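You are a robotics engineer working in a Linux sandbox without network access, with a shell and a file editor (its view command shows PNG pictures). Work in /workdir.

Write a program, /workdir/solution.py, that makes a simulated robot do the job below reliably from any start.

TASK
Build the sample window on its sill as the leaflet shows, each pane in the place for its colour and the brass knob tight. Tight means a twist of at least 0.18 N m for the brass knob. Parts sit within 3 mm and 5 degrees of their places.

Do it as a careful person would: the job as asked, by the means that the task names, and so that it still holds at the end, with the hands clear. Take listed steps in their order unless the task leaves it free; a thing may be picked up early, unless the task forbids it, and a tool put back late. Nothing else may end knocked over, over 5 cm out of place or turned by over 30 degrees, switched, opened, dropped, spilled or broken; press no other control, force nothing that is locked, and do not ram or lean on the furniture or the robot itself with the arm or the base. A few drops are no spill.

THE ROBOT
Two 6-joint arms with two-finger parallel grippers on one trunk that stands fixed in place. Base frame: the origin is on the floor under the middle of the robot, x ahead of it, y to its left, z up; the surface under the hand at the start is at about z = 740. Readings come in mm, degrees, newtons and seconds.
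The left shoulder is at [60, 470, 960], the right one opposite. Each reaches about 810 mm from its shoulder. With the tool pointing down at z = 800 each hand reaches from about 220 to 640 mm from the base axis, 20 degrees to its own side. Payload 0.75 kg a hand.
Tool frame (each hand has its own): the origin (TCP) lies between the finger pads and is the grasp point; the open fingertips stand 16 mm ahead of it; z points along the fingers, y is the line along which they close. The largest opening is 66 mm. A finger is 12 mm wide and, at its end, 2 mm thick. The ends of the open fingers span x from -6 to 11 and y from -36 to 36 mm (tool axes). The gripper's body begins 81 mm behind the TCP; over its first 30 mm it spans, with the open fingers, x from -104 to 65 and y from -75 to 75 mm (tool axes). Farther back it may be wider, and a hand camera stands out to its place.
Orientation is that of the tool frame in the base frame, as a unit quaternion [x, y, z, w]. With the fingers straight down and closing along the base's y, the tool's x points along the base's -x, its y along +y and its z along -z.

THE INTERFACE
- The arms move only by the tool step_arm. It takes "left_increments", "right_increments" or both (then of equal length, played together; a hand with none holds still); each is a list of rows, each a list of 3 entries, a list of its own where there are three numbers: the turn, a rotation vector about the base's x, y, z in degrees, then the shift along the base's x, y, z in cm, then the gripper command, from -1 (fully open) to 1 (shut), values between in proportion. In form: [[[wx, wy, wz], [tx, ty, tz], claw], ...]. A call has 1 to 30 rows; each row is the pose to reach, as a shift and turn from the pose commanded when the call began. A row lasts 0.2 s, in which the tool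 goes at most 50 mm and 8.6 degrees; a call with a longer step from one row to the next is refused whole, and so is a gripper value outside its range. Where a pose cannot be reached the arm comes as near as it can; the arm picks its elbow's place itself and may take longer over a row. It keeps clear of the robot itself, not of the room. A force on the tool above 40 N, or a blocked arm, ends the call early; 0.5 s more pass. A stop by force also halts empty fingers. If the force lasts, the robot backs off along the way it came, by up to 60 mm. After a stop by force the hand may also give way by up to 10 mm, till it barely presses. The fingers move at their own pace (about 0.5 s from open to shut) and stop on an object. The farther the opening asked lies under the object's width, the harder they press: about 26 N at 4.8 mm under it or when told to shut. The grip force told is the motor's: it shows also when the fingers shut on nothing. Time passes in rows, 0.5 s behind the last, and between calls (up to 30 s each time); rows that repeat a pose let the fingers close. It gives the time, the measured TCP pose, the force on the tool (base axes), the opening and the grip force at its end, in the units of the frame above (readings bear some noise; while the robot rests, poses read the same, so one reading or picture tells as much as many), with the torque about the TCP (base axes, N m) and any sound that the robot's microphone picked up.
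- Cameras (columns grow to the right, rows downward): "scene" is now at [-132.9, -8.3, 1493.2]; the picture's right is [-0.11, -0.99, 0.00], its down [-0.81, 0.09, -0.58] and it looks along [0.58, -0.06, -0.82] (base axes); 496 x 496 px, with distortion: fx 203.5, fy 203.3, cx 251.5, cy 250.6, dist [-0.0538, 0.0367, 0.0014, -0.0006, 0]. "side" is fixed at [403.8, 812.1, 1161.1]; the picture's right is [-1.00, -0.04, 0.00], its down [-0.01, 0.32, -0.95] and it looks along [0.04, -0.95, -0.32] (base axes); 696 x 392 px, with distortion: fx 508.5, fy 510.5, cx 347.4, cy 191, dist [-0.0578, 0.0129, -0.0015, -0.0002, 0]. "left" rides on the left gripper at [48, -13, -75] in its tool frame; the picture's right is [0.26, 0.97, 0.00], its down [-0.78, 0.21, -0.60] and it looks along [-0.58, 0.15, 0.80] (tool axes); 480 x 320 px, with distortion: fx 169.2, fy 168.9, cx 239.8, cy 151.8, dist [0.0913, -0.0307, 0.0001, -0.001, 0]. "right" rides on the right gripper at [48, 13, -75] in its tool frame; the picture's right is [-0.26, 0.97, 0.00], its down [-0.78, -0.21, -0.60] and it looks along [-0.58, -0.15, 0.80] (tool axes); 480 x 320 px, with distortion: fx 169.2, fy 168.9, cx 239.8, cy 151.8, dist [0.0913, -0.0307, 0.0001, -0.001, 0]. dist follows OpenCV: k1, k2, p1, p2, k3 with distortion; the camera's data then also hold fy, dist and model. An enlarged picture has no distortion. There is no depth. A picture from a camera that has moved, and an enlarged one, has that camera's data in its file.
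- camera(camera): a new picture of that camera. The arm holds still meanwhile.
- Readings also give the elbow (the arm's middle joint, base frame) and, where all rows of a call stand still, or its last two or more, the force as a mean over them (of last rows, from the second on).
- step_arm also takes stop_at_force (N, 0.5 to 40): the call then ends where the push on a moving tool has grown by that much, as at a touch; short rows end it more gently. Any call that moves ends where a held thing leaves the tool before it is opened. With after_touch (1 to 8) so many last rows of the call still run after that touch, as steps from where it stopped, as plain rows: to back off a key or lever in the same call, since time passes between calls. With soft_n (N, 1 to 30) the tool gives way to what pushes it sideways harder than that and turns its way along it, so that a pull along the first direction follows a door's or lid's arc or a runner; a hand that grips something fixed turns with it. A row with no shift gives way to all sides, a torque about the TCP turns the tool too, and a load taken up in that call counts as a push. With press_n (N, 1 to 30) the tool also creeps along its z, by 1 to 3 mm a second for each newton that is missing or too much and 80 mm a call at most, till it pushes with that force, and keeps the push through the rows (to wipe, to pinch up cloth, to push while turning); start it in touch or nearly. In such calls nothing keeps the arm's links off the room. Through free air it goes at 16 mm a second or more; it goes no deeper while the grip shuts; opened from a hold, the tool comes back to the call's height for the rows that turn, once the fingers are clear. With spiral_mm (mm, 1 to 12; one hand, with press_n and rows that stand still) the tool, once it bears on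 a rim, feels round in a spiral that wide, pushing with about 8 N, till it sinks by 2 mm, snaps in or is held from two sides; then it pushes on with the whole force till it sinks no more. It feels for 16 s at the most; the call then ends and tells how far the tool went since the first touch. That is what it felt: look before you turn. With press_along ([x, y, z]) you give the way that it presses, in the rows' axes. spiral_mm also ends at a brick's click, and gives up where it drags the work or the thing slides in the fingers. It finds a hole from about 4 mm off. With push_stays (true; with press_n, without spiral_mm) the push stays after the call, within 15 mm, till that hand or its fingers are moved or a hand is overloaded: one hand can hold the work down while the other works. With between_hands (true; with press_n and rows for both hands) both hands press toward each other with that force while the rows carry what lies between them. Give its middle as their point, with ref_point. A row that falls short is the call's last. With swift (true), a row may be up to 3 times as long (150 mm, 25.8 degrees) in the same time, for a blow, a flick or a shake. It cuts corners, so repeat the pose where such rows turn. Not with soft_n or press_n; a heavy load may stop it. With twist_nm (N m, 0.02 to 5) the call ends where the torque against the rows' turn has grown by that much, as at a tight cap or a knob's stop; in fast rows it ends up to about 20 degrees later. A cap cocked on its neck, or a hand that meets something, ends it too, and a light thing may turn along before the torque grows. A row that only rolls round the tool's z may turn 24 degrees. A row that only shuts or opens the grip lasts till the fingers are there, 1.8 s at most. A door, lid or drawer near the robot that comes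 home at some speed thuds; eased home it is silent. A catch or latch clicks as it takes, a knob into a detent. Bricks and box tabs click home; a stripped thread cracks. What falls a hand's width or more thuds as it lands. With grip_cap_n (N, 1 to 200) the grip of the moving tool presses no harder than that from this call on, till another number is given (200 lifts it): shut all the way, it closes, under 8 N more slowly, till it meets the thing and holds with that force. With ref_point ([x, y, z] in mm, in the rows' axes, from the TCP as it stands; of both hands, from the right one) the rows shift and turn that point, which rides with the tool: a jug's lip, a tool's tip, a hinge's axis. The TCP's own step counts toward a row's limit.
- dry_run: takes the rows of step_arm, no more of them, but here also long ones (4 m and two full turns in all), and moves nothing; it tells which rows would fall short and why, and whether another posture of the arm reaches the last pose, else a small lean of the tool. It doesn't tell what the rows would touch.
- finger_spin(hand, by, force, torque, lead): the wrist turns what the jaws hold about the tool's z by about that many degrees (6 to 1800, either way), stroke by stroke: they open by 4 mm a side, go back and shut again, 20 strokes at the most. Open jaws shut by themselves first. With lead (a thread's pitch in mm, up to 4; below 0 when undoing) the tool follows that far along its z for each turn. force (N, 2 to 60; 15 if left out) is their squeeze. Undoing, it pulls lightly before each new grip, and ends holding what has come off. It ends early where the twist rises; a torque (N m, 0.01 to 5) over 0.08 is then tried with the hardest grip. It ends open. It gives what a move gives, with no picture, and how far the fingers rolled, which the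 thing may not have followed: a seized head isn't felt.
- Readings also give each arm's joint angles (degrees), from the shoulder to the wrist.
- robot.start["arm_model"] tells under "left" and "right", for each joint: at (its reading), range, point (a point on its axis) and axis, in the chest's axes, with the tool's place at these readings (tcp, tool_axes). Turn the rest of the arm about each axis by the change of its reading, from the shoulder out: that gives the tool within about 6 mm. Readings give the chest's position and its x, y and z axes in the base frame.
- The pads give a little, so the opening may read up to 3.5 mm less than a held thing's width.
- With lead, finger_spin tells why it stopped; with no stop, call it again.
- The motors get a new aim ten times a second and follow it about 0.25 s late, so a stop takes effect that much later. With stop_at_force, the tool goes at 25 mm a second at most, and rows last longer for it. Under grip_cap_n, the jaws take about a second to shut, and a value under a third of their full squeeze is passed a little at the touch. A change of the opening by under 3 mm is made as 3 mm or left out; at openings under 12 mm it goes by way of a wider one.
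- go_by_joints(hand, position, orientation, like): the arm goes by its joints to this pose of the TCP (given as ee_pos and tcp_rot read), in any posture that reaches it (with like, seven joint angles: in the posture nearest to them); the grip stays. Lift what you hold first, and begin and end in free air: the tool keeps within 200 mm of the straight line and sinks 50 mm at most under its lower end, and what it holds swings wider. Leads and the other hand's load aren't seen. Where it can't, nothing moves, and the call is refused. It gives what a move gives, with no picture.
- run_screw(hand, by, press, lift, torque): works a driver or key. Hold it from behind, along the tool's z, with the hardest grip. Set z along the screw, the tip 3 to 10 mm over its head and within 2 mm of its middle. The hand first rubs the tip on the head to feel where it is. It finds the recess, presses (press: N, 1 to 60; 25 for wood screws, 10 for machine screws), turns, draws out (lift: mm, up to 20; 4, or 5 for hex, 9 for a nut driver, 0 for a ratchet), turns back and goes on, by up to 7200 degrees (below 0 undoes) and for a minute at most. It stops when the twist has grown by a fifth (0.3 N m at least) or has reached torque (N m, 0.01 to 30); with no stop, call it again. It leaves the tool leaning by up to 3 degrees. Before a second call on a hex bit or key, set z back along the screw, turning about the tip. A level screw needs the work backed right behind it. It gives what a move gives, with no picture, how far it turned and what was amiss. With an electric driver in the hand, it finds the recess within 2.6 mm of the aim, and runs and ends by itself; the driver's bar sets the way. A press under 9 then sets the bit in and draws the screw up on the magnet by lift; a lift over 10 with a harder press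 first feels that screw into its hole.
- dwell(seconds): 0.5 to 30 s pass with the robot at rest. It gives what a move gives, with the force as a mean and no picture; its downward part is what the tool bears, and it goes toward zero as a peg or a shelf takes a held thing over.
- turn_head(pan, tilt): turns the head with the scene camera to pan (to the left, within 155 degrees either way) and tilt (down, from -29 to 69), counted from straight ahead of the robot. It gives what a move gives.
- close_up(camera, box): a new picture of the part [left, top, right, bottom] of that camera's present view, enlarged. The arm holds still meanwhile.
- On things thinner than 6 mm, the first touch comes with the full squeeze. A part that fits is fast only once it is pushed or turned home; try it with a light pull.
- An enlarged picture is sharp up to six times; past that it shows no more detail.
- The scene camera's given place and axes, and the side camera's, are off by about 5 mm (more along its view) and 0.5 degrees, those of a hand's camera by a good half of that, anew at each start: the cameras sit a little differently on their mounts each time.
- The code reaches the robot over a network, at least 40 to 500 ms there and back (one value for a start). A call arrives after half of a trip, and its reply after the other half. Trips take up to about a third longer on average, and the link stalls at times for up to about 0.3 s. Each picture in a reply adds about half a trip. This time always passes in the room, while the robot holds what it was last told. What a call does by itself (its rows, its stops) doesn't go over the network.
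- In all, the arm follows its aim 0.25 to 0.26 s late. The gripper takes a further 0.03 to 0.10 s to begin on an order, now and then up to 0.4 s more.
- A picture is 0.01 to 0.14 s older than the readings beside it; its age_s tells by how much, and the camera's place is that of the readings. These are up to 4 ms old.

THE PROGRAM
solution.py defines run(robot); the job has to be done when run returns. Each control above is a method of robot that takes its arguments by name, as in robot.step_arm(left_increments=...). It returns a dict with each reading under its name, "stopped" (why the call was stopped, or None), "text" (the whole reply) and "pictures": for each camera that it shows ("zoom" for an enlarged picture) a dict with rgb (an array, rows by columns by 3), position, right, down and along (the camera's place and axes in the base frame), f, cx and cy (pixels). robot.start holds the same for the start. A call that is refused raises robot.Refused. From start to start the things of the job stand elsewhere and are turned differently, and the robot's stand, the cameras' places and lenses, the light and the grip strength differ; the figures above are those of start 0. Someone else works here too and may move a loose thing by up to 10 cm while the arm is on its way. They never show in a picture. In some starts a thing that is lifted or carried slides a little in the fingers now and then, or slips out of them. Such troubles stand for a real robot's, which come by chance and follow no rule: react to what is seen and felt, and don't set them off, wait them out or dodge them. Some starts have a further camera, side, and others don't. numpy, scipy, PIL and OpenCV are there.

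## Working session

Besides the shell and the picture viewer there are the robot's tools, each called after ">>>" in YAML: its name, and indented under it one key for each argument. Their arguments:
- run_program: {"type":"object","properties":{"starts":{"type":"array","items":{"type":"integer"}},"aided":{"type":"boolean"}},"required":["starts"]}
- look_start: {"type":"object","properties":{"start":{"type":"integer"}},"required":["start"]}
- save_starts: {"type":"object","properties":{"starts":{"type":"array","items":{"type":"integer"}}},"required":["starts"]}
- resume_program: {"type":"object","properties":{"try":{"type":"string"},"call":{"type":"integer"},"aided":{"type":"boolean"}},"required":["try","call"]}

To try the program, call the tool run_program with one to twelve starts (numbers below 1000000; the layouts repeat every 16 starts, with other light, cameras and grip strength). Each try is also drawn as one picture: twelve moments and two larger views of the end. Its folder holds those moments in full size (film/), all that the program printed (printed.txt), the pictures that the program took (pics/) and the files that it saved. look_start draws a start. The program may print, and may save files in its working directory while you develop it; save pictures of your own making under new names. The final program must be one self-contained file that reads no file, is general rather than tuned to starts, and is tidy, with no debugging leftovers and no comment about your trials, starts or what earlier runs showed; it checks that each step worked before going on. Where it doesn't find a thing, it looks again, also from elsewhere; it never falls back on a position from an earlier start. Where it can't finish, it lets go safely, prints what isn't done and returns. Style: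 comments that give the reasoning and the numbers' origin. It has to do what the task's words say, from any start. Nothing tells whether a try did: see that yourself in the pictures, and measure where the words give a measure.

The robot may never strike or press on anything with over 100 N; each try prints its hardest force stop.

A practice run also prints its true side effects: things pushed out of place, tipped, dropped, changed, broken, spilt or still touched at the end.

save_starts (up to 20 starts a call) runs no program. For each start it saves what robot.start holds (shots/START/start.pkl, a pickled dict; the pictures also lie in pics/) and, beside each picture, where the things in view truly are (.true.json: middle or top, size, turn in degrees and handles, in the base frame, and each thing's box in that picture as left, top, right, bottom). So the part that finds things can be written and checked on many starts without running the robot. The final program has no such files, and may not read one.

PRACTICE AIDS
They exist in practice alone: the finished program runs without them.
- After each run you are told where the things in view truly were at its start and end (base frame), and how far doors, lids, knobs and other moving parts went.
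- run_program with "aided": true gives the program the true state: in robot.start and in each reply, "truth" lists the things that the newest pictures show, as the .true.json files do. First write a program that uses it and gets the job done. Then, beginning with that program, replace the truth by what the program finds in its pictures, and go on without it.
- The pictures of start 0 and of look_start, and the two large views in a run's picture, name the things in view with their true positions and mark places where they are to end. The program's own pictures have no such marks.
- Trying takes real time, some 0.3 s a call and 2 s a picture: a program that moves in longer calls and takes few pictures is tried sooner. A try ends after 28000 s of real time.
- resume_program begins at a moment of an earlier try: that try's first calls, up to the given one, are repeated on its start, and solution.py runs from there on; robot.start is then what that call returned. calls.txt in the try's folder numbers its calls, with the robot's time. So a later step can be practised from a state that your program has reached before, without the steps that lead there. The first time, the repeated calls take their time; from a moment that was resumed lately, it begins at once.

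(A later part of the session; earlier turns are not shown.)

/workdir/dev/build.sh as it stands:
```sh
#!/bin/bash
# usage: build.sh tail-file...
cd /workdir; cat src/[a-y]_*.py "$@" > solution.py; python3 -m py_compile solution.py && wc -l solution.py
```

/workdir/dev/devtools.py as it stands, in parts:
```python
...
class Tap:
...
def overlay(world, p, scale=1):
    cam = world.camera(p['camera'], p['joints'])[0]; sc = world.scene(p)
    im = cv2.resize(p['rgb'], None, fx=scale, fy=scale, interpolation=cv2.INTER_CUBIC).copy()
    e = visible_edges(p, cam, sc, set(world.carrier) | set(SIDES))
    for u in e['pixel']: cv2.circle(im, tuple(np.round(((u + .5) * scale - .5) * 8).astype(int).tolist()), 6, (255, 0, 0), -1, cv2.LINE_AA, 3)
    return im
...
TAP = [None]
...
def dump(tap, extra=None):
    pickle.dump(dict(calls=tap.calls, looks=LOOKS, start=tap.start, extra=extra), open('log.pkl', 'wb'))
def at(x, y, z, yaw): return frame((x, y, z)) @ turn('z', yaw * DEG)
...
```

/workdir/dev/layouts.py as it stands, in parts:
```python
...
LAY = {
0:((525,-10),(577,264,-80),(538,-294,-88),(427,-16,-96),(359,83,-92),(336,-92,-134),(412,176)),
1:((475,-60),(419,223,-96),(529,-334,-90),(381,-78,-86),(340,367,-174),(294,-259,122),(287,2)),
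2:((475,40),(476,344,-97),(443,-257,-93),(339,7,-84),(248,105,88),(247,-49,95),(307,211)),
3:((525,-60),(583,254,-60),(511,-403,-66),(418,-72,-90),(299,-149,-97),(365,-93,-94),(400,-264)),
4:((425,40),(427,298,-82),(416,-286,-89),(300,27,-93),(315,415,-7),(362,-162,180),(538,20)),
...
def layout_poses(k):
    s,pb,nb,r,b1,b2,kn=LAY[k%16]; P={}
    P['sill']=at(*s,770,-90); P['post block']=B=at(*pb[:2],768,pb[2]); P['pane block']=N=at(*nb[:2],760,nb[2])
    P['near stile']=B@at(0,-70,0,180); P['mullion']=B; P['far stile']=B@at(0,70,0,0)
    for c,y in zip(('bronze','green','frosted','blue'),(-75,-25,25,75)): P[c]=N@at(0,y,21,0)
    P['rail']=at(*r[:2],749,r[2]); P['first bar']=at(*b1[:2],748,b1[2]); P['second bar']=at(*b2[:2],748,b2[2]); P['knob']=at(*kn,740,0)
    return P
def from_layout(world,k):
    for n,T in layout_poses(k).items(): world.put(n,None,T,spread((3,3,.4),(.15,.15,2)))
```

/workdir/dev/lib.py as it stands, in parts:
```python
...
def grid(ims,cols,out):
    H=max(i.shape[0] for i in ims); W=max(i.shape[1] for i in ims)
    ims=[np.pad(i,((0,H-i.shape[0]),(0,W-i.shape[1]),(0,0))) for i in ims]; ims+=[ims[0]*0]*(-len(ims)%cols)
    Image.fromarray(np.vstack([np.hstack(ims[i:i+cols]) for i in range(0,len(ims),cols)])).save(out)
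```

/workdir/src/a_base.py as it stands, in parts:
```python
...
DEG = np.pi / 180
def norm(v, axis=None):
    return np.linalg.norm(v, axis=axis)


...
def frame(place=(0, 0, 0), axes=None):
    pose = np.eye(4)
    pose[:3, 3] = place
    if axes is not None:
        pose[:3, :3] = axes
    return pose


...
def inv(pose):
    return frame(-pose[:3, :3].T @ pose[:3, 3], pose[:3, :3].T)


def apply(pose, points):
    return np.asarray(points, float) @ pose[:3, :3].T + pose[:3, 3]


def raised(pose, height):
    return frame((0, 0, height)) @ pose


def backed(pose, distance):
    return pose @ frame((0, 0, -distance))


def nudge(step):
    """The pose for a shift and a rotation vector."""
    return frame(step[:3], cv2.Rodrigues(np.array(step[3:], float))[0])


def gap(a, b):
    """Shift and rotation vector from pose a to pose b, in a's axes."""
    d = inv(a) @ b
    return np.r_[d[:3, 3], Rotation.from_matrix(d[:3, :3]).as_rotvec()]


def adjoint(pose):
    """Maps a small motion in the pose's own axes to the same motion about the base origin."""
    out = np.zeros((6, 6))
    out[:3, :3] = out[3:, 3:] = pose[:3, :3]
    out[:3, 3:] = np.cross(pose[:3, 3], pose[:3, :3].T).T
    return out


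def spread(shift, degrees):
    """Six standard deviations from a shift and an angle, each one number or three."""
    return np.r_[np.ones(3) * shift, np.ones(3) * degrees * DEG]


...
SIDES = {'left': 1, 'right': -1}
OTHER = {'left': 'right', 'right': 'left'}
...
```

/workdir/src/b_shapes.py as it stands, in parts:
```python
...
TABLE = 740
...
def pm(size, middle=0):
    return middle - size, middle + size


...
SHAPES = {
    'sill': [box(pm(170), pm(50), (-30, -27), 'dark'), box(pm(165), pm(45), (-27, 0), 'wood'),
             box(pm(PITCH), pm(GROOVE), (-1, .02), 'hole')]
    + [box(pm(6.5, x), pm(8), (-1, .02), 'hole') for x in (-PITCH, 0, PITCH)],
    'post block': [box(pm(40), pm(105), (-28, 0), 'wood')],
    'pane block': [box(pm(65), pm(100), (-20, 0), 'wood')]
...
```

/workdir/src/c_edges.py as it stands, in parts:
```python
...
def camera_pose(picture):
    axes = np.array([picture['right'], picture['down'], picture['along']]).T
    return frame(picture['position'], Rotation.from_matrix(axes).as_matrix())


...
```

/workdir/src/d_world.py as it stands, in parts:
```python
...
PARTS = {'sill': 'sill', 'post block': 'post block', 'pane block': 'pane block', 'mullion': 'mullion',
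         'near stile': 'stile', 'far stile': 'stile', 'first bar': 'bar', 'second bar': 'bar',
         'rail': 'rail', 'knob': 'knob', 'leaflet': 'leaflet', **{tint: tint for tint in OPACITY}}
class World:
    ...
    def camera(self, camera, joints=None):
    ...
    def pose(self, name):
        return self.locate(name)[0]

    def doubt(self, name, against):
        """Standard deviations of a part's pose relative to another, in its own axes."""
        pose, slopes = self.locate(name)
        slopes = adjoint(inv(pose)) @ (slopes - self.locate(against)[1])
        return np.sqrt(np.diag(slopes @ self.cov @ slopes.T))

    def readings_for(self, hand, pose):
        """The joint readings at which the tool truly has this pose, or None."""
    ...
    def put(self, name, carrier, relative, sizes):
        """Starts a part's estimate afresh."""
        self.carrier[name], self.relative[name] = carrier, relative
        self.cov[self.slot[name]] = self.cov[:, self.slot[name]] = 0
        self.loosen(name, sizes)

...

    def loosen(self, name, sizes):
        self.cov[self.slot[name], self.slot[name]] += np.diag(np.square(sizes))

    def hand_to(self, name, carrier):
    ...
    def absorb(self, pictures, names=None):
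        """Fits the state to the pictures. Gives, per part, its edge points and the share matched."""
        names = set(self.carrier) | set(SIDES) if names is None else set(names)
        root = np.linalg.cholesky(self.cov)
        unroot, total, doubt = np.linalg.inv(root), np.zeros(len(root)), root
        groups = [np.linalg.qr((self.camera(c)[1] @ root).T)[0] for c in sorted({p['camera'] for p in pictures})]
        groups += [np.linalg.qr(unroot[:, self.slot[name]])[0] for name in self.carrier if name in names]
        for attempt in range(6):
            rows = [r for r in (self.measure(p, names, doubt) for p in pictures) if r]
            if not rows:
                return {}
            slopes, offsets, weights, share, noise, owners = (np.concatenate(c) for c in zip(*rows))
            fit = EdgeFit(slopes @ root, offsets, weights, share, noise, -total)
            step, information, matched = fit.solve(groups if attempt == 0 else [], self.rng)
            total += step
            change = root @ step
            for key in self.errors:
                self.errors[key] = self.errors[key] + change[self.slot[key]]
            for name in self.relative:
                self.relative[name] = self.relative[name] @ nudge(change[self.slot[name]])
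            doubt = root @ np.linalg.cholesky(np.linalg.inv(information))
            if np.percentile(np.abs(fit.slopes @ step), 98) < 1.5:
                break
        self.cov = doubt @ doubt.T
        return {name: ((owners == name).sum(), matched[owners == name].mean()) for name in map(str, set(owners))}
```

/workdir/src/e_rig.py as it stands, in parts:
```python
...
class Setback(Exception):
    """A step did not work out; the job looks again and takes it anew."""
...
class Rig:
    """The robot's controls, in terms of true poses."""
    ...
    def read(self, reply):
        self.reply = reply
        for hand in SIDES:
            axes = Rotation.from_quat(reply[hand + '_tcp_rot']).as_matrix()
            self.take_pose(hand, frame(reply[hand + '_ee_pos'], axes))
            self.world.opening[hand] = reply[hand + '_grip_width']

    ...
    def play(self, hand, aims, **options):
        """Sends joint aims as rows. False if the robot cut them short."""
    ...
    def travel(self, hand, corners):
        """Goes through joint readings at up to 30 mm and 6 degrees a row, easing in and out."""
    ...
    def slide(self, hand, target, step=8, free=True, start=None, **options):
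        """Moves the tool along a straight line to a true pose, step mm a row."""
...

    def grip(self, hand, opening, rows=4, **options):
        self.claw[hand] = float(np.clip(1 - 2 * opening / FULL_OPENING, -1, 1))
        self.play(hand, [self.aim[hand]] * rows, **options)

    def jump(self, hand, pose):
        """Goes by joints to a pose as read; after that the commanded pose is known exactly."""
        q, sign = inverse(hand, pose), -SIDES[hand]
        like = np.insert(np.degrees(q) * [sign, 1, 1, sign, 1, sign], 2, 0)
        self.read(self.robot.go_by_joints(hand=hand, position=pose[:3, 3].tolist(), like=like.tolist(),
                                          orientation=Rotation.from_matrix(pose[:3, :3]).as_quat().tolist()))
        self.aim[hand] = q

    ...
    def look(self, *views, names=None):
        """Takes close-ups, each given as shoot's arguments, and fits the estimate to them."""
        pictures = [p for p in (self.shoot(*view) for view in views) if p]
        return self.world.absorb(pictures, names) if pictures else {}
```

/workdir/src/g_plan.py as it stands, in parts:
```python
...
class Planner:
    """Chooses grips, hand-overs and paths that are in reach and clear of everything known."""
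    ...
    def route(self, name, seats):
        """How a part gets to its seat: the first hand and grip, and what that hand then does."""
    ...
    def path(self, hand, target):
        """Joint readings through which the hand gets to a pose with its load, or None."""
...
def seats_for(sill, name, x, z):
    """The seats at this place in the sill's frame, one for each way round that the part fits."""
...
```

```bash
cd /workdir; cat dev/devtools.py dev/lib.py dev/layouts.py dev/plantest.py dev/t_survey.py
```

```text
# ---- development only
import pickle, copy, time, os
np.set_printoptions(precision=2, suppress=True, linewidth=200)
class Tap:
    def __init__(s, robot):
        s._r = robot; s.start = robot.start; s.Refused = robot.Refused; s.calls = []; s.n = 0
    def __getattr__(s, k):
        f = getattr(s._r, k)
        def call(**a):
            r = f(**a); s.n += 1
            s.calls.append((k, a, {x: v for x, v in r.items() if x != 'pictures'}))
            extra = [x for x in r.get('text', '').split('\n') if x and not x.startswith(('left_', 'right_', 'clock', 'chest', 'head pan', 'left joints allow', 'right joints allow'))] if k not in ('close_up', 'camera') else []
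            if extra or r.get('stopped'): print('   #%d' % s.n, k, r.get('stopped'), extra)
            return r
        return call
LOOKS = []
def overlay(world, p, scale=1):
    cam = world.camera(p['camera'], p['joints'])[0]; sc = world.scene(p)
    im = cv2.resize(p['rgb'], None, fx=scale, fy=scale, interpolation=cv2.INTER_CUBIC).copy()
    e = visible_edges(p, cam, sc, set(world.carrier) | set(SIDES))
    for u in e['pixel']: cv2.circle(im, tuple(np.round(((u + .5) * scale - .5) * 8).astype(int).tolist()), 6, (255, 0, 0), -1, cv2.LINE_AA, 3)
    return im
_absorb = World.absorb
TAP = [None]
def absorb(self, pictures, names=None):
    before = copy.deepcopy({k: v for k, v in self.__dict__.items() if k != 'furniture'}); t = time.process_time()
    out = _absorb(self, pictures, names)
    t = time.process_time() - t
    if TAP[0] is not None:
        n = len(LOOKS); LOOKS.append(dict(before=before, pictures=pictures, names=names, call=TAP[0].n, out=out))
        print('  look %d (#%d) %.1fs' % (n, TAP[0].n, t), ' '.join(p['camera'][0] for p in pictures), ', '.join('%s %d %.2f' % (k, *v) for k, v in sorted(out.items())))
        ims = [overlay(self, p) for p in pictures]; H = max(i.shape[0] for i in ims)
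        cv2.imwrite('look%03d.jpg' % n, np.hstack([np.pad(i, ((0, H - i.shape[0]), (0, 4), (0, 0))) for i in ims])[..., ::-1], [1, 88])
    return out
World.absorb = absorb
def dump(tap, extra=None):
    pickle.dump(dict(calls=tap.calls, looks=LOOKS, start=tap.start, extra=extra), open('log.pkl', 'wb'))
def at(x, y, z, yaw): return frame((x, y, z)) @ turn('z', yaw * DEG)
def from_truth(world, things):
    kind = {'window mullion': ('mullion', 768), 'frosted pane': ('frosted', 781), 'bronze pane': ('bronze', 781), 'tinted pane': ('blue', 781), 'solar pane': ('green', 781), 'head rail': ('rail', 749), 'brass knob': ('knob', 740), 'post block': ('post block', 768), 'window sill': ('sill', 770), 'pane block': ('pane block', 760)}
    stiles = ['near stile', 'far stile']; bars = ['first bar', 'second bar']
    for t in sorted(things, key=lambda t: t['centre'][0]):
        if t['name'] == 'window stile': n, z = stiles.pop(0), 768
        elif t['name'] == 'glazing bar': n, z = bars.pop(0), 748
        elif t['name'] in kind: n, z = kind[t['name']]
        else: continue
        world.put(n, None, at(*t['centre'][:2], z, t['yaw']), spread((3, 3, .5), (.2, .2, 2)))
import glob,sys
exec(''.join(open(f).read() for f in sorted(glob.glob('/workdir/src/[a-y]_*.py'))+['/workdir/dev/devtools.py']))
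from PIL import Image
def grid(ims,cols,out):
    H=max(i.shape[0] for i in ims); W=max(i.shape[1] for i in ims)
    ims=[np.pad(i,((0,H-i.shape[0]),(0,W-i.shape[1]),(0,0))) for i in ims]; ims+=[ims[0]*0]*(-len(ims)%cols)
    Image.fromarray(np.vstack([np.hstack(ims[i:i+cols]) for i in range(0,len(ims),cols)])).save(out)
# sill, post block, pane block, rail, bar, bar, knob
LAY = {
0:((525,-10),(577,264,-80),(538,-294,-88),(427,-16,-96),(359,83,-92),(336,-92,-134),(412,176)),
1:((475,-60),(419,223,-96),(529,-334,-90),(381,-78,-86),(340,367,-174),(294,-259,122),(287,2)),
2:((475,40),(476,344,-97),(443,-257,-93),(339,7,-84),(248,105,88),(247,-49,95),(307,211)),
3:((525,-60),(583,254,-60),(511,-403,-66),(418,-72,-90),(299,-149,-97),(365,-93,-94),(400,-264)),
4:((425,40),(427,298,-82),(416,-286,-89),(300,27,-93),(315,415,-7),(362,-162,180),(538,20)),
5:((525,-60),(567,198,-108),(543,-409,-123),(420,-93,-85),(386,156,-84),(346,-315,36),(359,-22)),
6:((425,90),(395,352,-72),(374,-254,-90),(311,98,-94),(229,68,78),(322,-133,23),(551,77)),
7:((475,-110),(503,176,-73),(546,-413,-72),(361,-74,92),(282,-97,-77),(582,-158,-100),(573,4)),
8:((575,-60),(487,247,-104),(609,-345,-97),(457,-20,-94),(401,106,87),(380,-116,-102),(677,-183)),
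9:((525,-110),(436,206,-103),(600,-453,-67),(410,-112,-99),(629,-88,98),(438,-549,-83),(392,-370)),
10:((425,-10),(327,303,-67),(418,-357,-83),(302,-6,-86),(581,205,-51),(272,-196,-2),(544,-69)),
11:((525,90),(406,405,-93),(585,-192.5,-80),(416,110,-98),(314,232,114),(400,-129,0),(636,255)),
12:((575,40),(661,342,-112),(591,-260,-57),(480,85,-92),(395,82,143),(397,-151,24),(393,-22)),
13:((425,40),(503,328,-93),(399,-296,-65),(312,104,94),(234,22,-116),(559,-126,40),(326,410)),
14:((425,90),(326,369,-73),(469,-211,-116),(306,116,-92),(570,310,-128),(310,-134,-87),(228,-188)),
15:((575,-10),(583,312,-74),(626,-323,-80),(464,-103,91),(387,123,-123),(402,-252,-72),(392,-44))}
def layout_poses(k):
    s,pb,nb,r,b1,b2,kn=LAY[k%16]; P={}
    P['sill']=at(*s,770,-90); P['post block']=B=at(*pb[:2],768,pb[2]); P['pane block']=N=at(*nb[:2],760,nb[2])
    P['near stile']=B@at(0,-70,0,180); P['mullion']=B; P['far stile']=B@at(0,70,0,0)
    for c,y in zip(('bronze','green','frosted','blue'),(-75,-25,25,75)): P[c]=N@at(0,y,21,0)
    P['rail']=at(*r[:2],749,r[2]); P['first bar']=at(*b1[:2],748,b1[2]); P['second bar']=at(*b2[:2],748,b2[2]); P['knob']=at(*kn,740,0)
    return P
def from_layout(world,k):
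    for n,T in layout_poses(k).items(): world.put(n,None,T,spread((3,3,.4),(.15,.15,2)))
exec(open('/workdir/dev/lib.py').read()); exec(open('/workdir/dev/layouts.py').read())
def nominal():
    w=World()
    w.mount={'left':frame((48.3,-12.8,-74.9),Rotation.from_rotvec([-31.1565,-24.0002,72.4496],degrees=True).as_matrix()),'right':frame((48.3,12.8,-74.9),Rotation.from_rotvec([-25.6783,-33.39,100.8111],degrees=True).as_matrix())}
    for h in SIDES: w.joints[h]=inverse(h,PARKED[h]); w.opening[h]=66
    return w
def desc(hand,g,pose):
    T=pose@g.pose; c=apply(g.pose,(0,0,PAD))
    return '%s w%d at(%d,%d) tilt %d az %d cam%s'%(hand[0].upper(),g.width,round(c[0]),round(c[2]),round(np.degrees(np.arccos(np.clip(-T[2,2],-1,1)))),round(np.degrees(np.arctan2(T[1,2],T[0,2]))),'up' if T[2,0]>.05 else 'dn' if T[2,0]<-.05 else '')
if __name__=='__main__':
  cache={}
  for k in map(int,sys.argv[1:]):
    w=nominal(); from_layout(w,k); P=Planner(w); P.finger_boxes=cache; print('layout',k,LAY[k][0]); done=set()
    w.put('leaflet',None,at(LAY[k][0][0]+270,LAY[k][0][1],740,-90),spread(1,1))
    for step in STEPS:
        for names,x,z in step:
            name=[n for n in names if n not in done][0]; done.add(name); seats=seats_for(w.pose('sill'),name,x,z); t=time.time(); out=''
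            for it in range(4):
                r=P.route(name,seats)
                if r is None: out+=' NO ROUTE (%d picks, %d places)'%(len(P.picks(name,w.pose(name))),len(P.places(name,seats))); break
                hand,g,act=r
                if w.carrier[name] not in SIDES: out+=' pick '+desc(hand,g,w.pose(name))
                if act[0]=='seat': out+=' | seat '+desc(hand,g,act[1].pose)+' fall %d'%act[2]; break
                if act[0]=='pass': out+=' | pass'; w.put(name,OTHER[hand],inv(act[2].pose),spread(1,1)); w.opening[OTHER[hand]]=act[2].width-1
                if act[0]=='rest': out+=' | rest %s'%act[1][:2,3]; w.put(name,None,act[1],spread(1,1))
            w.put(name,'sill',seats[0].relative,spread(1,1)); w.opening={h:66 for h in SIDES}
            print('  %-10s %.1fs'%(name,time.time()-t),out,flush=True)
def run(robot):
    tap = Tap(robot); rig = Rig(tap); w = rig.world; pics = []
    for hand in SIDES:
        up = raised(forward(hand, rig.aim[hand]), max(0, 1090 - forward(hand, rig.aim[hand])[2, 3]))
        rig.play(hand, [inverse(hand, up)])
    for hand in SIDES:
        rig.jump(hand, pointing((340, 450 * SIDES[hand], 1100), -55 * DEG * SIDES[hand], 30 * DEG))
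    rig.read(tap.turn_head(pan=0, tilt=48))
    p = tap.camera(camera='scene')['pictures']['scene']; w.scene_camera = camera_pose(p); pics.append(p)
    for y in (380, 0, -380):
        pics.append(rig.shoot('scene', [(x, y + dy, z) for x, z in ((200, TABLE), (740, TABLE), (680, 950)) for dy in (-220, 220)]))
    pics.append(rig.shoot('scene', [(x, y, z) for x, z in ((650, TABLE), (850, 1010)) for y in (-300, 300)]))
    for hand in SIDES:
        pics.append(rig.shoot(hand))
        pics.append(rig.shoot(hand, apply(w.pose(hand), [(0, 45, 0), (0, -45, 0)]), 20))
        rig.grip(hand, 20)
        pics.append(rig.shoot(hand, apply(w.pose(hand), [(0, 20, 0), (0, -20, 0)]), 20))
    dump(tap, pics)
```

View /workdir/start0/pics/000_scene.png

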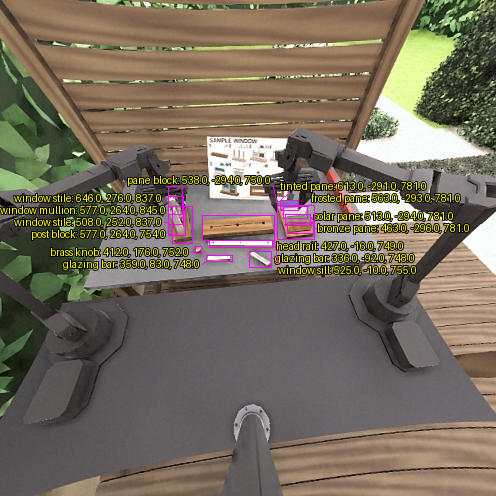

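```bash
cd /workdir; ls runs; cat > /tmp/v.py <<'E'
exec(open('/workdir/dev/lib.py').read())
L=pickle.load(open('runs/009_start31/log.pkl','rb'))
P=L['extra']
grid([p['rgb'] for p in P[1:5]],2,'/tmp/a.png')
print([p['rgb'].shape for p in P])
E
python3 /tmp/v.py; (timeout 560 python3 dev/plantest.py 1 2 3 4 5 6 7 > /tmp/p1.txt & timeout 560 python3 dev/plantest.py 8 9 10 11 12 13 14 > /tmp/p2.txt; wait); grep -h -E "layout|NO ROUTE" /tmp/p1.txt /tmp/p2.txt
```

```text
002_start0
002_start1
003_start0
004_start0
005_start0
006_start0
007_start16
007_start17
008_start18
008_start19
008_start20
008_start21
008_start22
008_start23
008_start24
009_start25
009_start26
009_start27
009_start28
009_start29
009_start30
009_start31
[(496, 496, 3), (496, 496, 3), (496, 496, 3), (496, 496, 3), (496, 496, 3), (320, 480, 3), (320, 480, 3), (320, 480, 3), (320, 480, 3), (320, 480, 3), (320, 480, 3)]
layout 1 (475, -60)
layout 2 (475, 40)
layout 3 (525, -60)
layout 4 (425, 40)
layout 5 (525, -60)
layout 6 (425, 90)
layout 7 (475, -110)
  near stile 3.9s  NO ROUTE (134 picks, 121 places)
  knob       3.3s  NO ROUTE (0 picks, 156 places)
layout 8 (575, -60)
  blue       1.5s  NO ROUTE (0 picks, 28 places)
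  knob       1.7s  NO ROUTE (0 picks, 56 places)
layout 9 (525, -110)
  first bar  4.0s  NO ROUTE (0 picks, 118 places)
layout 10 (425, -10)
  near stile 4.7s  NO ROUTE (134 picks, 113 places)
layout 11 (525, 90)
  blue       3.1s  NO ROUTE (0 picks, 136 places)
layout 12 (575, 40)
  second bar 18.5s  NO ROUTE (64 picks, 64 places)
  blue       1.6s  NO ROUTE (0 picks, 64 places)
layout 13 (425, 40)
layout 14 (425, 90)
```

View /tmp/a.png

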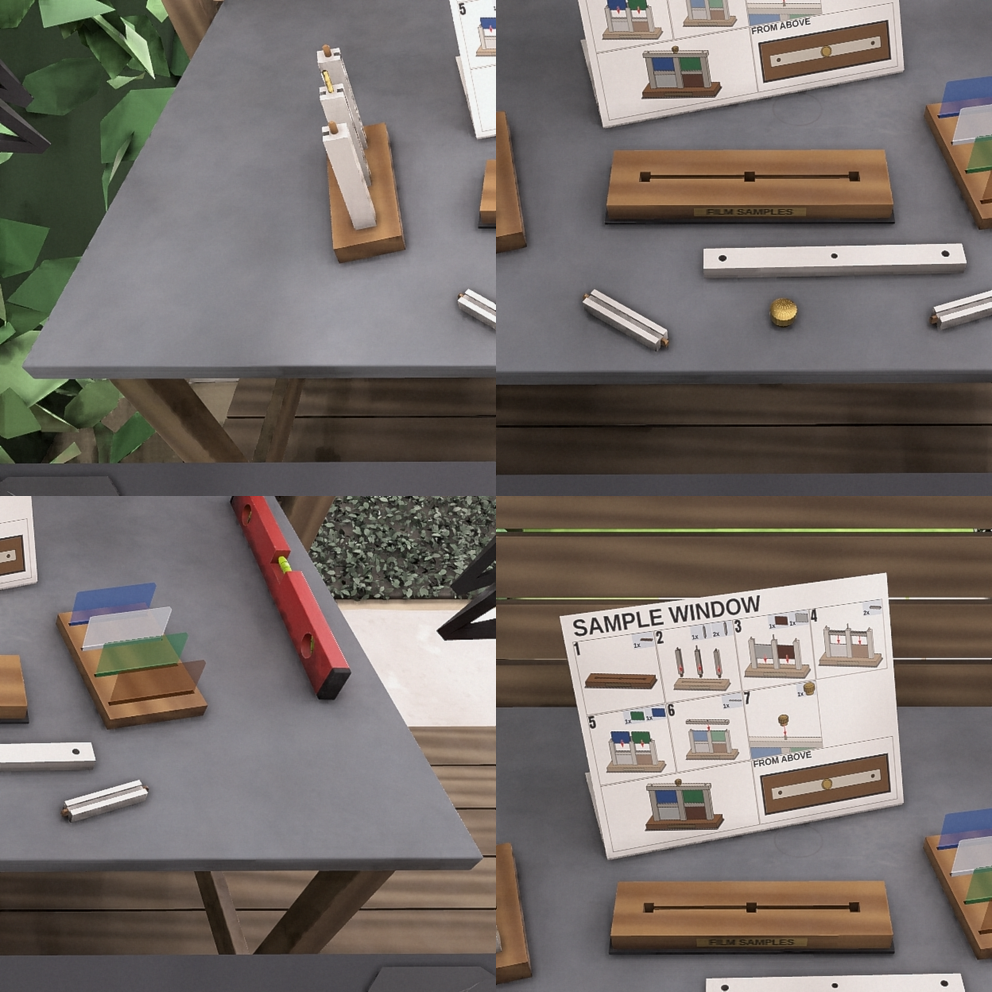

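```bash
cd /workdir; cat > /tmp/v.py <<'E'
exec(open('/workdir/dev/lib.py').read()); exec(open('/workdir/dev/layouts.py').read())
class Fake:
    def __init__(s,start): s.start=start
ims=[]
for f,k in (('009_start31',31),('008_start18',18)):
    L=pickle.load(open('runs/%s/log.pkl'%f,'rb')); P=L['extra']
    rig=Rig(Fake(L['start'])); w=rig.world; w.scene_camera=camera_pose(P[0]); from_layout(w,k); w.joints=dict(P[1]['joints'])
    t=time.time(); out=w.absorb(P[1:4]); print(time.time()-t,{k:(int(a),round(float(b),2)) for k,(a,b) in out.items()})
    print(w.errors['scene'][:3],w.errors['scene'][3:]/DEG)
    LP=layout_poses(k)
    for n in w.carrier: g=gap(LP[n],w.pose(n)); d=w.doubt(n,None); print(n,g[:3],g[3:]/DEG,d[:3],d[3:]/DEG)
    ims+=[overlay(w,p) for p in P[1:4]]
grid(ims,3,'/tmp/a.png')
E
python3 /tmp/v.py
```

```text
1.0767741203308105 {'post block': (80, 0.83), 'pane block': (109, 0.87), 'second bar': (89, 0.82), 'rail': (182, 0.85), 'knob': (25, 0.66), 'frosted': (46, 0.7), 'mullion': (40, 0.82), 'sill': (274, 0.77), 'near stile': (56, 0.88), 'blue': (46, 0.56), 'bronze': (36, 0.65), 'far stile': (30, 0.95), 'first bar': (79, 0.84), 'green': (42, 0.6)}
[-1.09 -1.37  0.82] [-0.28  0.22  0.04]
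sill [0.45 0.25 0.05] [-0.04  0.02  0.05] [0.82 0.89 0.37] [0.14 0.14 0.21]
post block [-0.95 -0.56 -0.03] [ 0.01  0.03 -0.1 ] [0.94 1.23 0.39] [0.14 0.15 0.21]
pane block [0.49 0.44 0.01] [-0.01 -0.    0.42] [0.87 1.15 0.39] [0.13 0.14 0.22]
near stile [ 1.25 -0.14 -0.04] [-0.03 -0.08 -0.44] [0.89 1.29 0.39] [0.14 0.12 0.92]
mullion [-0.43 -0.09 -0.  ] [ 0.   -0.01 -0.95] [0.96 1.36 0.39] [0.14 0.12 1.15]
far stile [-0.02  0.02  0.  ] [ 0.    0.02 -0.54] [1.04 1.47 0.39] [0.15 0.13 1.24]
bronze [ 0.96  0.24 -0.  ] [-0.01  0.    0.19] [0.95 1.2  0.4 ] [0.15 0.15 0.5 ]
green [ 0.18 -0.69 -0.  ] [ 0.01 -0.    0.99] [0.93 1.2  0.4 ] [0.15 0.15 0.48]
frosted [-0.07 -0.27  0.01] [ 0.01 -0.02  0.22] [0.96 1.21 0.39] [0.15 0.15 0.5 ]
blue [-0.33 -0.27 -0.01] [0.   0.   0.64] [1.02 1.26 0.39] [0.15 0.15 0.57]
rail [-0.43 -0.69  0.05] [-0.02  0.02  0.29] [0.83 0.87 0.38] [0.15 0.15 0.2 ]
first bar [-0.05 -0.07 -0.02] [ 0.01  0.   -0.03] [0.97 0.86 0.39] [0.15 0.14 0.27]
second bar [ 0.97  0.51 -0.01] [ 0.02 -0.01  0.17] [0.96 0.94 0.4 ] [0.15 0.14 0.29]
knob [-1.08 -0.17 -0.02] [ 0.   -0.01  0.02] [0.88 0.9  0.4 ] [0.15 0.15 2.  ]
1.268099308013916 {'post block': (82, 0.84), 'pane block': (139, 0.69), 'second bar': (62, 0.57), 'rail': (184, 0.53), 'knob': (47, 0.53), 'frosted': (57, 0.78), 'mullion': (96, 0.57), 'sill': (309, 0.66), 'near stile': (59, 0.79), 'blue': (56, 0.57), 'bronze': (44, 0.5), 'far stile': (84, 0.64), 'first bar': (84, 0.54), 'green': (54, 0.56)}
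[-1.19 -6.95  0.98] [-0.27 -0.12  0.01]
sill [0.02 0.06 0.05] [ 0.02 -0.01  0.18] [0.84 0.86 0.37] [0.14 0.14 0.21]
post block [-0.16 -0.8   0.  ] [ 0.02  0.03 -0.26] [0.9  1.23 0.39] [0.14 0.15 0.22]
pane block [ 0.65  0.21 -0.05] [-0.01 -0.03 -0.57] [0.86 1.14 0.39] [0.13 0.14 0.22]
near stile [ 0.85  0.6  -0.02] [-0.08  0.02  0.49] [0.92 1.25 0.4 ] [0.13 0.12 1.01]
mullion [-0.55 -0.29 -0.03] [ 0.03  0.04 -0.84] [0.94 1.27 0.39] [0.13 0.12 1.  ]
far stile [-0.24 -0.25 -0.02] [ 0.04 -0.01 -0.57] [1.   1.33 0.39] [0.14 0.13 1.07]
bronze [-0.39 -0.55 -0.02] [ 0.    0.01 -0.13] [0.86 1.17 0.4 ] [0.15 0.15 0.43]
green [-0.12 -0.5  -0.02] [-0.    0.   -0.04] [0.88 1.18 0.4 ] [0.15 0.15 0.55]
frosted [ 0.2  -0.04  0.01] [ 0.    0.02 -0.32] [0.9  1.18 0.4 ] [0.15 0.15 0.49]
blue [ 0.42 -0.23 -0.02] [0.   0.01 0.02] [0.95 1.23 0.4 ] [0.15 0.15 0.57]
rail [ 0.33 -0.54  0.06] [ 0.01 -0.01 -0.1 ] [0.82 0.84 0.38] [0.15 0.15 0.2 ]
first bar [-0.96 -0.47  0.08] [-0.01 -0.03 -1.05] [0.9  0.86 0.39] [0.15 0.15 0.32]
second bar [-0.52 -0.12  0.  ] [-0.01  0.   -0.15] [0.9  0.86 0.39] [0.15 0.15 0.37]
knob [-0.57 -0.17 -0.07] [-0.    0.    0.01] [0.97 0.85 0.4 ] [0.15 0.15 2.  ]
```

View /tmp/a.png

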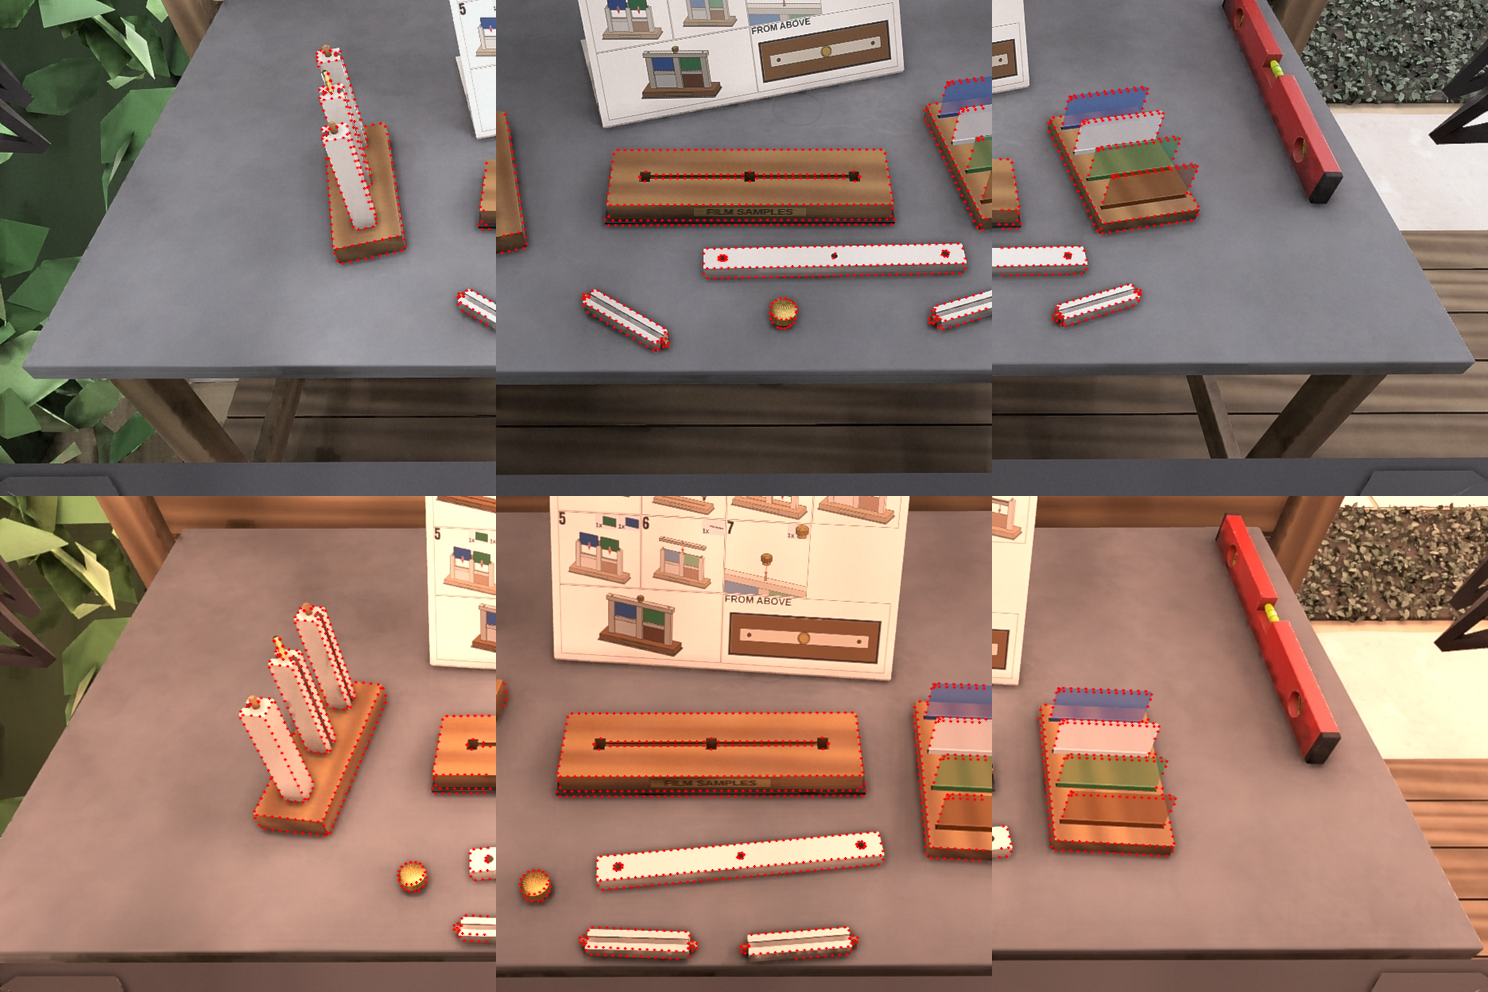

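```bash
cd /workdir; cat > /tmp/v.py <<'E'
exec(open('/workdir/dev/lib.py').read()); exec(open('/workdir/dev/layouts.py').read())
class Fake:
    def __init__(s,start): s.start=start
ims=[]
for f,k in (('009_start31',31),):
    L=pickle.load(open('runs/%s/log.pkl'%f,'rb')); P=L['extra']
    rig=Rig(Fake(L['start'])); w=rig.world; w.scene_camera=camera_pose(P[0]); from_layout(w,k); w.joints=dict(P[1]['joints'])
    out=w.absorb(P[1:4])
    for ps in (P[5:8],P[8:11]):
        t=time.time(); out=w.absorb(ps); print(time.time()-t,{k:(int(a),round(float(b),2)) for k,(a,b) in out.items()})
    for k,e in w.errors.items(): print(k,e[:3] if k[1] in('base','mount') or k=='scene' else e[:3]/DEG,e[3:]/DEG)
    ims+=[overlay(w,p) for p in P[5:11]]
grid(ims,3,'/tmp/a.png')
E
python3 /tmp/v.py
```

```text
0.3007962703704834 {'near stile': (168, 0.73), 'post block': (90, 0.89), 'frosted': (9, 0.84), 'sill': (186, 0.78), 'far stile': (103, 0.85), 'pane block': (21, 0.69), 'blue': (8, 0.95), 'green': (3, 0.94), 'mullion': (165, 0.64), 'knob': (16, 0.68), 'left': (203, 0.93), 'rail': (37, 0.79), 'first bar': (55, 0.81)}
0.2731137275695801 {'post block': (20, 0.83), 'frosted': (62, 0.79), 'second bar': (26, 0.67), 'far stile': (41, 0.81), 'sill': (220, 0.82), 'right': (222, 0.92), 'pane block': (47, 0.7), 'green': (38, 0.71), 'blue': (54, 0.64), 'bronze': (43, 0.65), 'mullion': (22, 0.66), 'knob': (21, 0.51), 'rail': (76, 0.81), 'first bar': (33, 0.8)}
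scene [-1.76 -0.32  0.05] [-0.22  0.25  0.06]
('left', 'base') [-0.67  1.19 -0.13] [-0.16 -0.06  0.06]
('left', 'zero') [ 0.57 -0.24  0.07] [-0.28  0.05 -0.14]
('left', 'flex') [ 0.    0.01 -0.  ] [0. 0. 0.]
('left', 'play') [ 0. -0.  0.] [-0.  0. -0.]
('left', 'mount') [-0.37  2.76  0.86] [-0.12 -0.08  0.01]
('right', 'base') [-0.13 -3.45  0.21] [ 0.56 -0.12 -0.09]
('right', 'zero') [-0.85  0.22 -0.31] [ 2.55  0.15 -1.16]
('right', 'flex') [ 0.   -0.01  0.01] [ 0.01 -0.   -0.  ]
('right', 'play') [-0.  0. -0.] [ 0.01  0.   -0.  ]
('right', 'mount') [-0.97  2.22  4.14] [-0.15  0.21  0.17]
```

View /tmp/a.png

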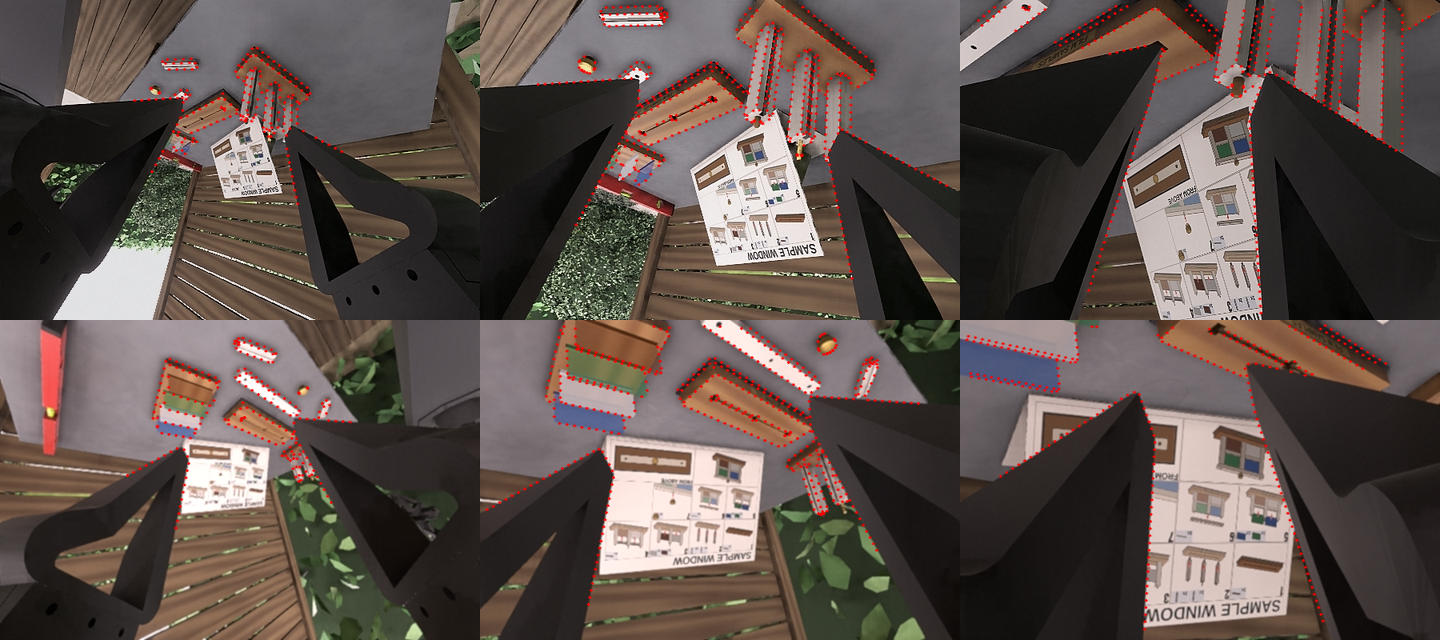

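```bash
cd /workdir; cat > src/h_job.py <<'E'
# ---------------------------------------------------------------- the job

def corners_of(world, name):
    return apply(world.pose(name), np.vstack([s.corners for s in SHAPES[PARTS[name]]]))


class Job:
    """Takes the leaflet's steps, looking before and after each."""

    def __init__(self, robot):
        self.robot, self.rig = robot, Rig(robot)
        self.world = self.rig.world
        self.planner = Planner(self.world)

    def wake(self):
        """Lifts both arms off the table, parks them out of the head's view and aims the head."""
        for hand in SIDES:
            low = 1090 - self.world.pose(hand)[2, 3]
            self.rig.play(hand, [self.rig.aim[hand] - np.eye(6)[1] * np.clip(low / 400, 0, 20 * DEG)])
        for hand in SIDES:
            self.rig.jump(hand, PARKED[hand])
        self.rig.read(self.robot.turn_head(pan=0, tilt=48))
        self.world.scene_camera = camera_pose(self.robot.camera(camera='scene')['pictures']['scene'])

    def go(self, hand, pose):
        corners = self.planner.path(hand, pose)
        if corners is None:
            raise Setback(f'the {hand} arm has no free way')
        self.rig.travel(hand, corners)

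    def park(self, hand):
        if norm(gap(self.world.pose(hand), PARKED[hand])[:3]) > 40:
            self.go(hand, PARKED[hand])

    def watch(self, hand, name, points=None):
        """Looks at a part with the head and a hand; close on some points if they are given."""
        whole = corners_of(self.world, name)
        views = [('scene', whole, 30), (hand,), (hand, whole if points is None else points, 20)]
        return self.rig.look(*views)

    def clasp(self, hand, name, grip):
        """From the way in: moves onto the part and shuts the fingers on it."""
        rig, world = self.rig, self.world
        for back in (BACK, 12):
            self.watch(hand, name, apply(world.pose(name) @ grip.pose, [(0, y, PAD) for y in pm(grip.width)]))
            rig.reach(hand, backed(world.pose(name) @ grip.pose, 12 if back > 12 else 0), [(0, 0, PAD)], 1.2)
        rig.grip(hand, 0, 6)
        print('   width', world.opening[hand], 'off', gap(world.pose(name) @ grip.pose, world.pose(hand)) / spread(1, 1))
        if abs(world.opening[hand] - grip.width + 1) > 3:
            raise Setback(f'the {name} is not between the fingers')

    def squared(self, hand, name, grip):
        """The pads centre and square the part; along them it keeps the place that it had."""
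        world = self.world
        off = gap(grip.pose, inv(world.pose(name)) @ world.pose(hand)) * (1, 0, 1, 0, 1, 0)
        world.put(name, hand, inv(grip.pose @ nudge(off)), spread(.05, .05))
        world.loosen(name, spread((1.5, .3, 1.5), (.5, 2, .5)), inv(world.relative[name]) @ frame((0, 0, PAD)))

    def pick(self, hand, name, grip):
        rig, world = self.rig, self.world
        rig.grip(hand, grip.width + 2 * LEEWAY, 3)
        self.go(hand, backed(world.pose(name) @ grip.pose, BACK))
        self.clasp(hand, name, grip)
        self.squared(hand, name, grip)
        rig.slide(hand, raised(world.pose(hand), 45), 4)
        self.watch(hand, name)

    def seat(self, hand, name, seat, fall):
        rig, world = self.rig, self.world

        def tool(height):
            return raised(world.pose('sill') @ seat.relative, height) @ inv(world.relative[name])

        def off():
            return gap(world.pose('sill') @ seat.relative, world.pose(name))

        self.go(hand, tool(seat.entry + HOVER))
        for height in (15, 3, 3):
            mouth = apply(raised(world.pose('sill') @ seat.relative, seat.entry), seat.leading)
            world.loosen(name, spread(.3, .3))
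            self.watch(hand, name, np.vstack([mouth, apply(world.pose(name), seat.leading)]))
            print('   off', off() / spread(1, 1), 'doubt', world.doubt(name, 'sill') / spread(1, 1))
            rig.reach(hand, tool(seat.entry + height), apply(world.relative[name], seat.leading), .5)
        rig.slide(hand, tool(seat.entry - 8), 1.5, False)
        print('   in', off() / spread(1, 1), rig.reply[hand + '_contact_force'])
        self.watch(hand, name, mouth)
        print('   in', off() / spread(1, 1))
        rig.slide(hand, tool(fall - 2), 3, False)
        print('   down', off() / spread(1, 1), rig.reply[hand + '_contact_force'])
        self.watch(hand, name)
        print('   down', off() / spread(1, 1))
        self.let_go(hand, name, 'sill', seat.relative)

    def let_go(self, hand, name, carrier, relative):
        rig, world = self.rig, self.world
        rig.grip(hand, world.opening[hand] + 2 * LET_GO + 1, 4)
        world.put(name, carrier, relative, spread(.7, .7))
        rig.slide(hand, backed(world.pose(hand), BACK), 6)
        self.watch(hand, name)
        print('   left', gap(world.pose(carrier) @ relative, world.pose(name)) / spread(1, 1))

    def fit(self, name, x, z):
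        world = self.world
        hand, grip, act = self.planner.route(name, seats_for(world.pose('sill'), name, x, z))
        print(name, desc(hand, grip, world.pose(name)), act[0], act[2:] if act[0] == 'seat' else '')
        self.park(OTHER[hand])
        self.pick(hand, name, grip)
        self.seat(hand, name, *act[1:])


E
python3 - <<'E'
import re
p='/workdir/src/d_world.py'; s=open(p).read()
s=s.replace('''    def loosen(self, name, sizes):
        self.cov[self.slot[name], self.slot[name]] += np.diag(np.square(sizes))
''','''    def loosen(self, name, sizes, about=np.eye(4)):
        """Adds doubt to a part's pose, about and along the axes of a frame in the part."""
        root = adjoint(about) * sizes
        self.cov[self.slot[name], self.slot[name]] += root @ root.T
''')
open(p,'w').write(s)
p='/workdir/src/e_rig.py'; s=open(p).read()
s=s.replace('''    def grip(self, hand''','''    def reach(self, hand, target, points, tolerance, step=5):
        """Slides to a pose, and corrects until points of the tool are within tolerance of theirs."""
        for attempt in range(8):
            self.slide(hand, target, step)
            miss = apply(self.world.pose(hand), points) - apply(target, points)
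            print('     reach', miss.ravel(), (self.world.joints[hand] - self.world.readings_for(hand, target)) / DEG, self.sag[hand] / DEG)
            if norm(miss * (1, 1, .4), 1).max() < tolerance * (1 + attempt / 8):
                return

    def grip(self, hand''')
open(p,'w').write(s)
E
cat >> dev/devtools.py <<'E'
def desc(hand,g,pose):
    T=pose@g.pose; c=apply(g.pose,(0,0,PAD))
    return '%s w%d at(%d,%d) tilt %d az %d cam%s'%(hand[0].upper(),g.width,round(c[0]),round(c[2]),round(np.degrees(np.arccos(np.clip(-T[2,2],-1,1)))),round(np.degrees(np.arctan2(T[1,2],T[0,2]))),'up' if T[2,0]>.05 else 'dn' if T[2,0]<-.05 else '')
def which_layout(truth):
    c={t['name']:t['centre'] for t in truth}
    return min(LAY,key=lambda k:sum(norm(np.array(c[n][:2])-LAY[k][i][:2]) for i,n in enumerate(('window sill','post block','pane block')) if n in c))
E
cat > dev/t_a.py <<'E'
import traceback
def run(robot):
    tap = Tap(robot); TAP[0] = tap; job = Job(tap); w = job.world
    try:
        k = which_layout(robot.start['truth']); from_layout(w, k)
        w.put('leaflet', None, at(LAY[k][0][0] + 270, LAY[k][0][1], 740, -90), spread(.01, .01))
        job.wake()
        job.rig.look(*[('scene', [(x, y + dy, z) for x, z in ((200, TABLE), (740, TABLE), (680, 950)) for dy in (-220, 220)]) for y in (380, 0, -380)])
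        job.rig.look(('left',), ('right',))
        job.fit('mullion', 0, 0)
    except Exception: traceback.print_exc(file=__import__('sys').stdout)
    dump(tap); print('\n' * 3000)
E
sed -i "s/names = set(self.carrier) | set(SIDES) if names is None else set(names)/names = set(self.carrier) - {'leaflet'} | set(SIDES) if names is None else set(names)/" src/d_world.py
dev/build.sh dev/devtools.py dev/layouts.py dev/t_a.py
```

```text
1295 solution.py
```

>>> run_program:
  starts: [0]
  aided: true

```text
start 0: the program ran to its end; ended at 85 s after 68 calls; force stops 0; side effects: none; picture: runs/010_start0/film.png
truly, at the start (base frame, mm): window stile middle [646.0, 276.0, 837.0], turned -80.0 degrees; window mullion middle [577.0, 264.0, 845.0], turned -80.0 degrees; window stile middle [508.0, 252.0, 837.0], turned 100.0 degrees; frosted pane middle [563.0, -293.0, 781.0], turned -88.0 degrees; bronze pane middle [463.0, -296.0, 781.0], turned -88.0 degrees; tinted pane middle [613.0, -291.0, 781.0], turned -88.0 degrees; solar pane middle [513.0, -294.0, 781.0], turned -88.0 degrees; glazing bar middle [359.0, 83.0, 748.0], turned -92.0 degrees; glazing bar middle [336.0, -92.0, 748.0], turned -134.0 degrees; head rail middle [427.0, -16.0, 749.0], turned -96.0 degrees; brass knob middle [412.0, 176.0, 752.0], turned 57.0 degrees; post block middle [577.0, 264.0, 754.0], turned -80.0 degrees; window sill middle [525.0, -10.0, 755.0], turned -90.0 degrees; pane block middle [538.0, -294.0, 750.0], turned -88.0 degrees
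truly, at the end (base frame, mm): window stile middle [645.0, 276.0, 837.0], turned -80.0 degrees; window mullion middle [526.0, 91.0, 783.0], turned -139.0 degrees; window stile middle [507.0, 252.0, 837.0], turned 100.0 degrees; frosted pane middle [563.0, -293.0, 781.0], turned -88.0 degrees; bronze pane middle [463.0, -296.0, 781.0], turned -88.0 degrees; tinted pane middle [613.0, -291.0, 781.0], turned -88.0 degrees; solar pane middle [513.0, -294.0, 781.0], turned -88.0 degrees; glazing bar middle [359.0, 83.0, 748.0], turned -92.0 degrees; glazing bar middle [336.0, -92.0, 748.0], turned -134.0 degrees; head rail middle [427.0, -16.0, 749.0], turned -96.0 degrees; brass knob middle [412.0, 176.0, 752.0], turned 57.0 degrees; window sill middle [525.0, -10.0, 755.0], turned -90.0 degrees; post block middle [576.0, 264.0, 754.0], turned -80.0 degrees; leaflet middle [827.0, -95.0, 873.0], turned -99.0 degrees; pane block middle [538.0, -294.0, 750.0], turned -88.0 degrees
```

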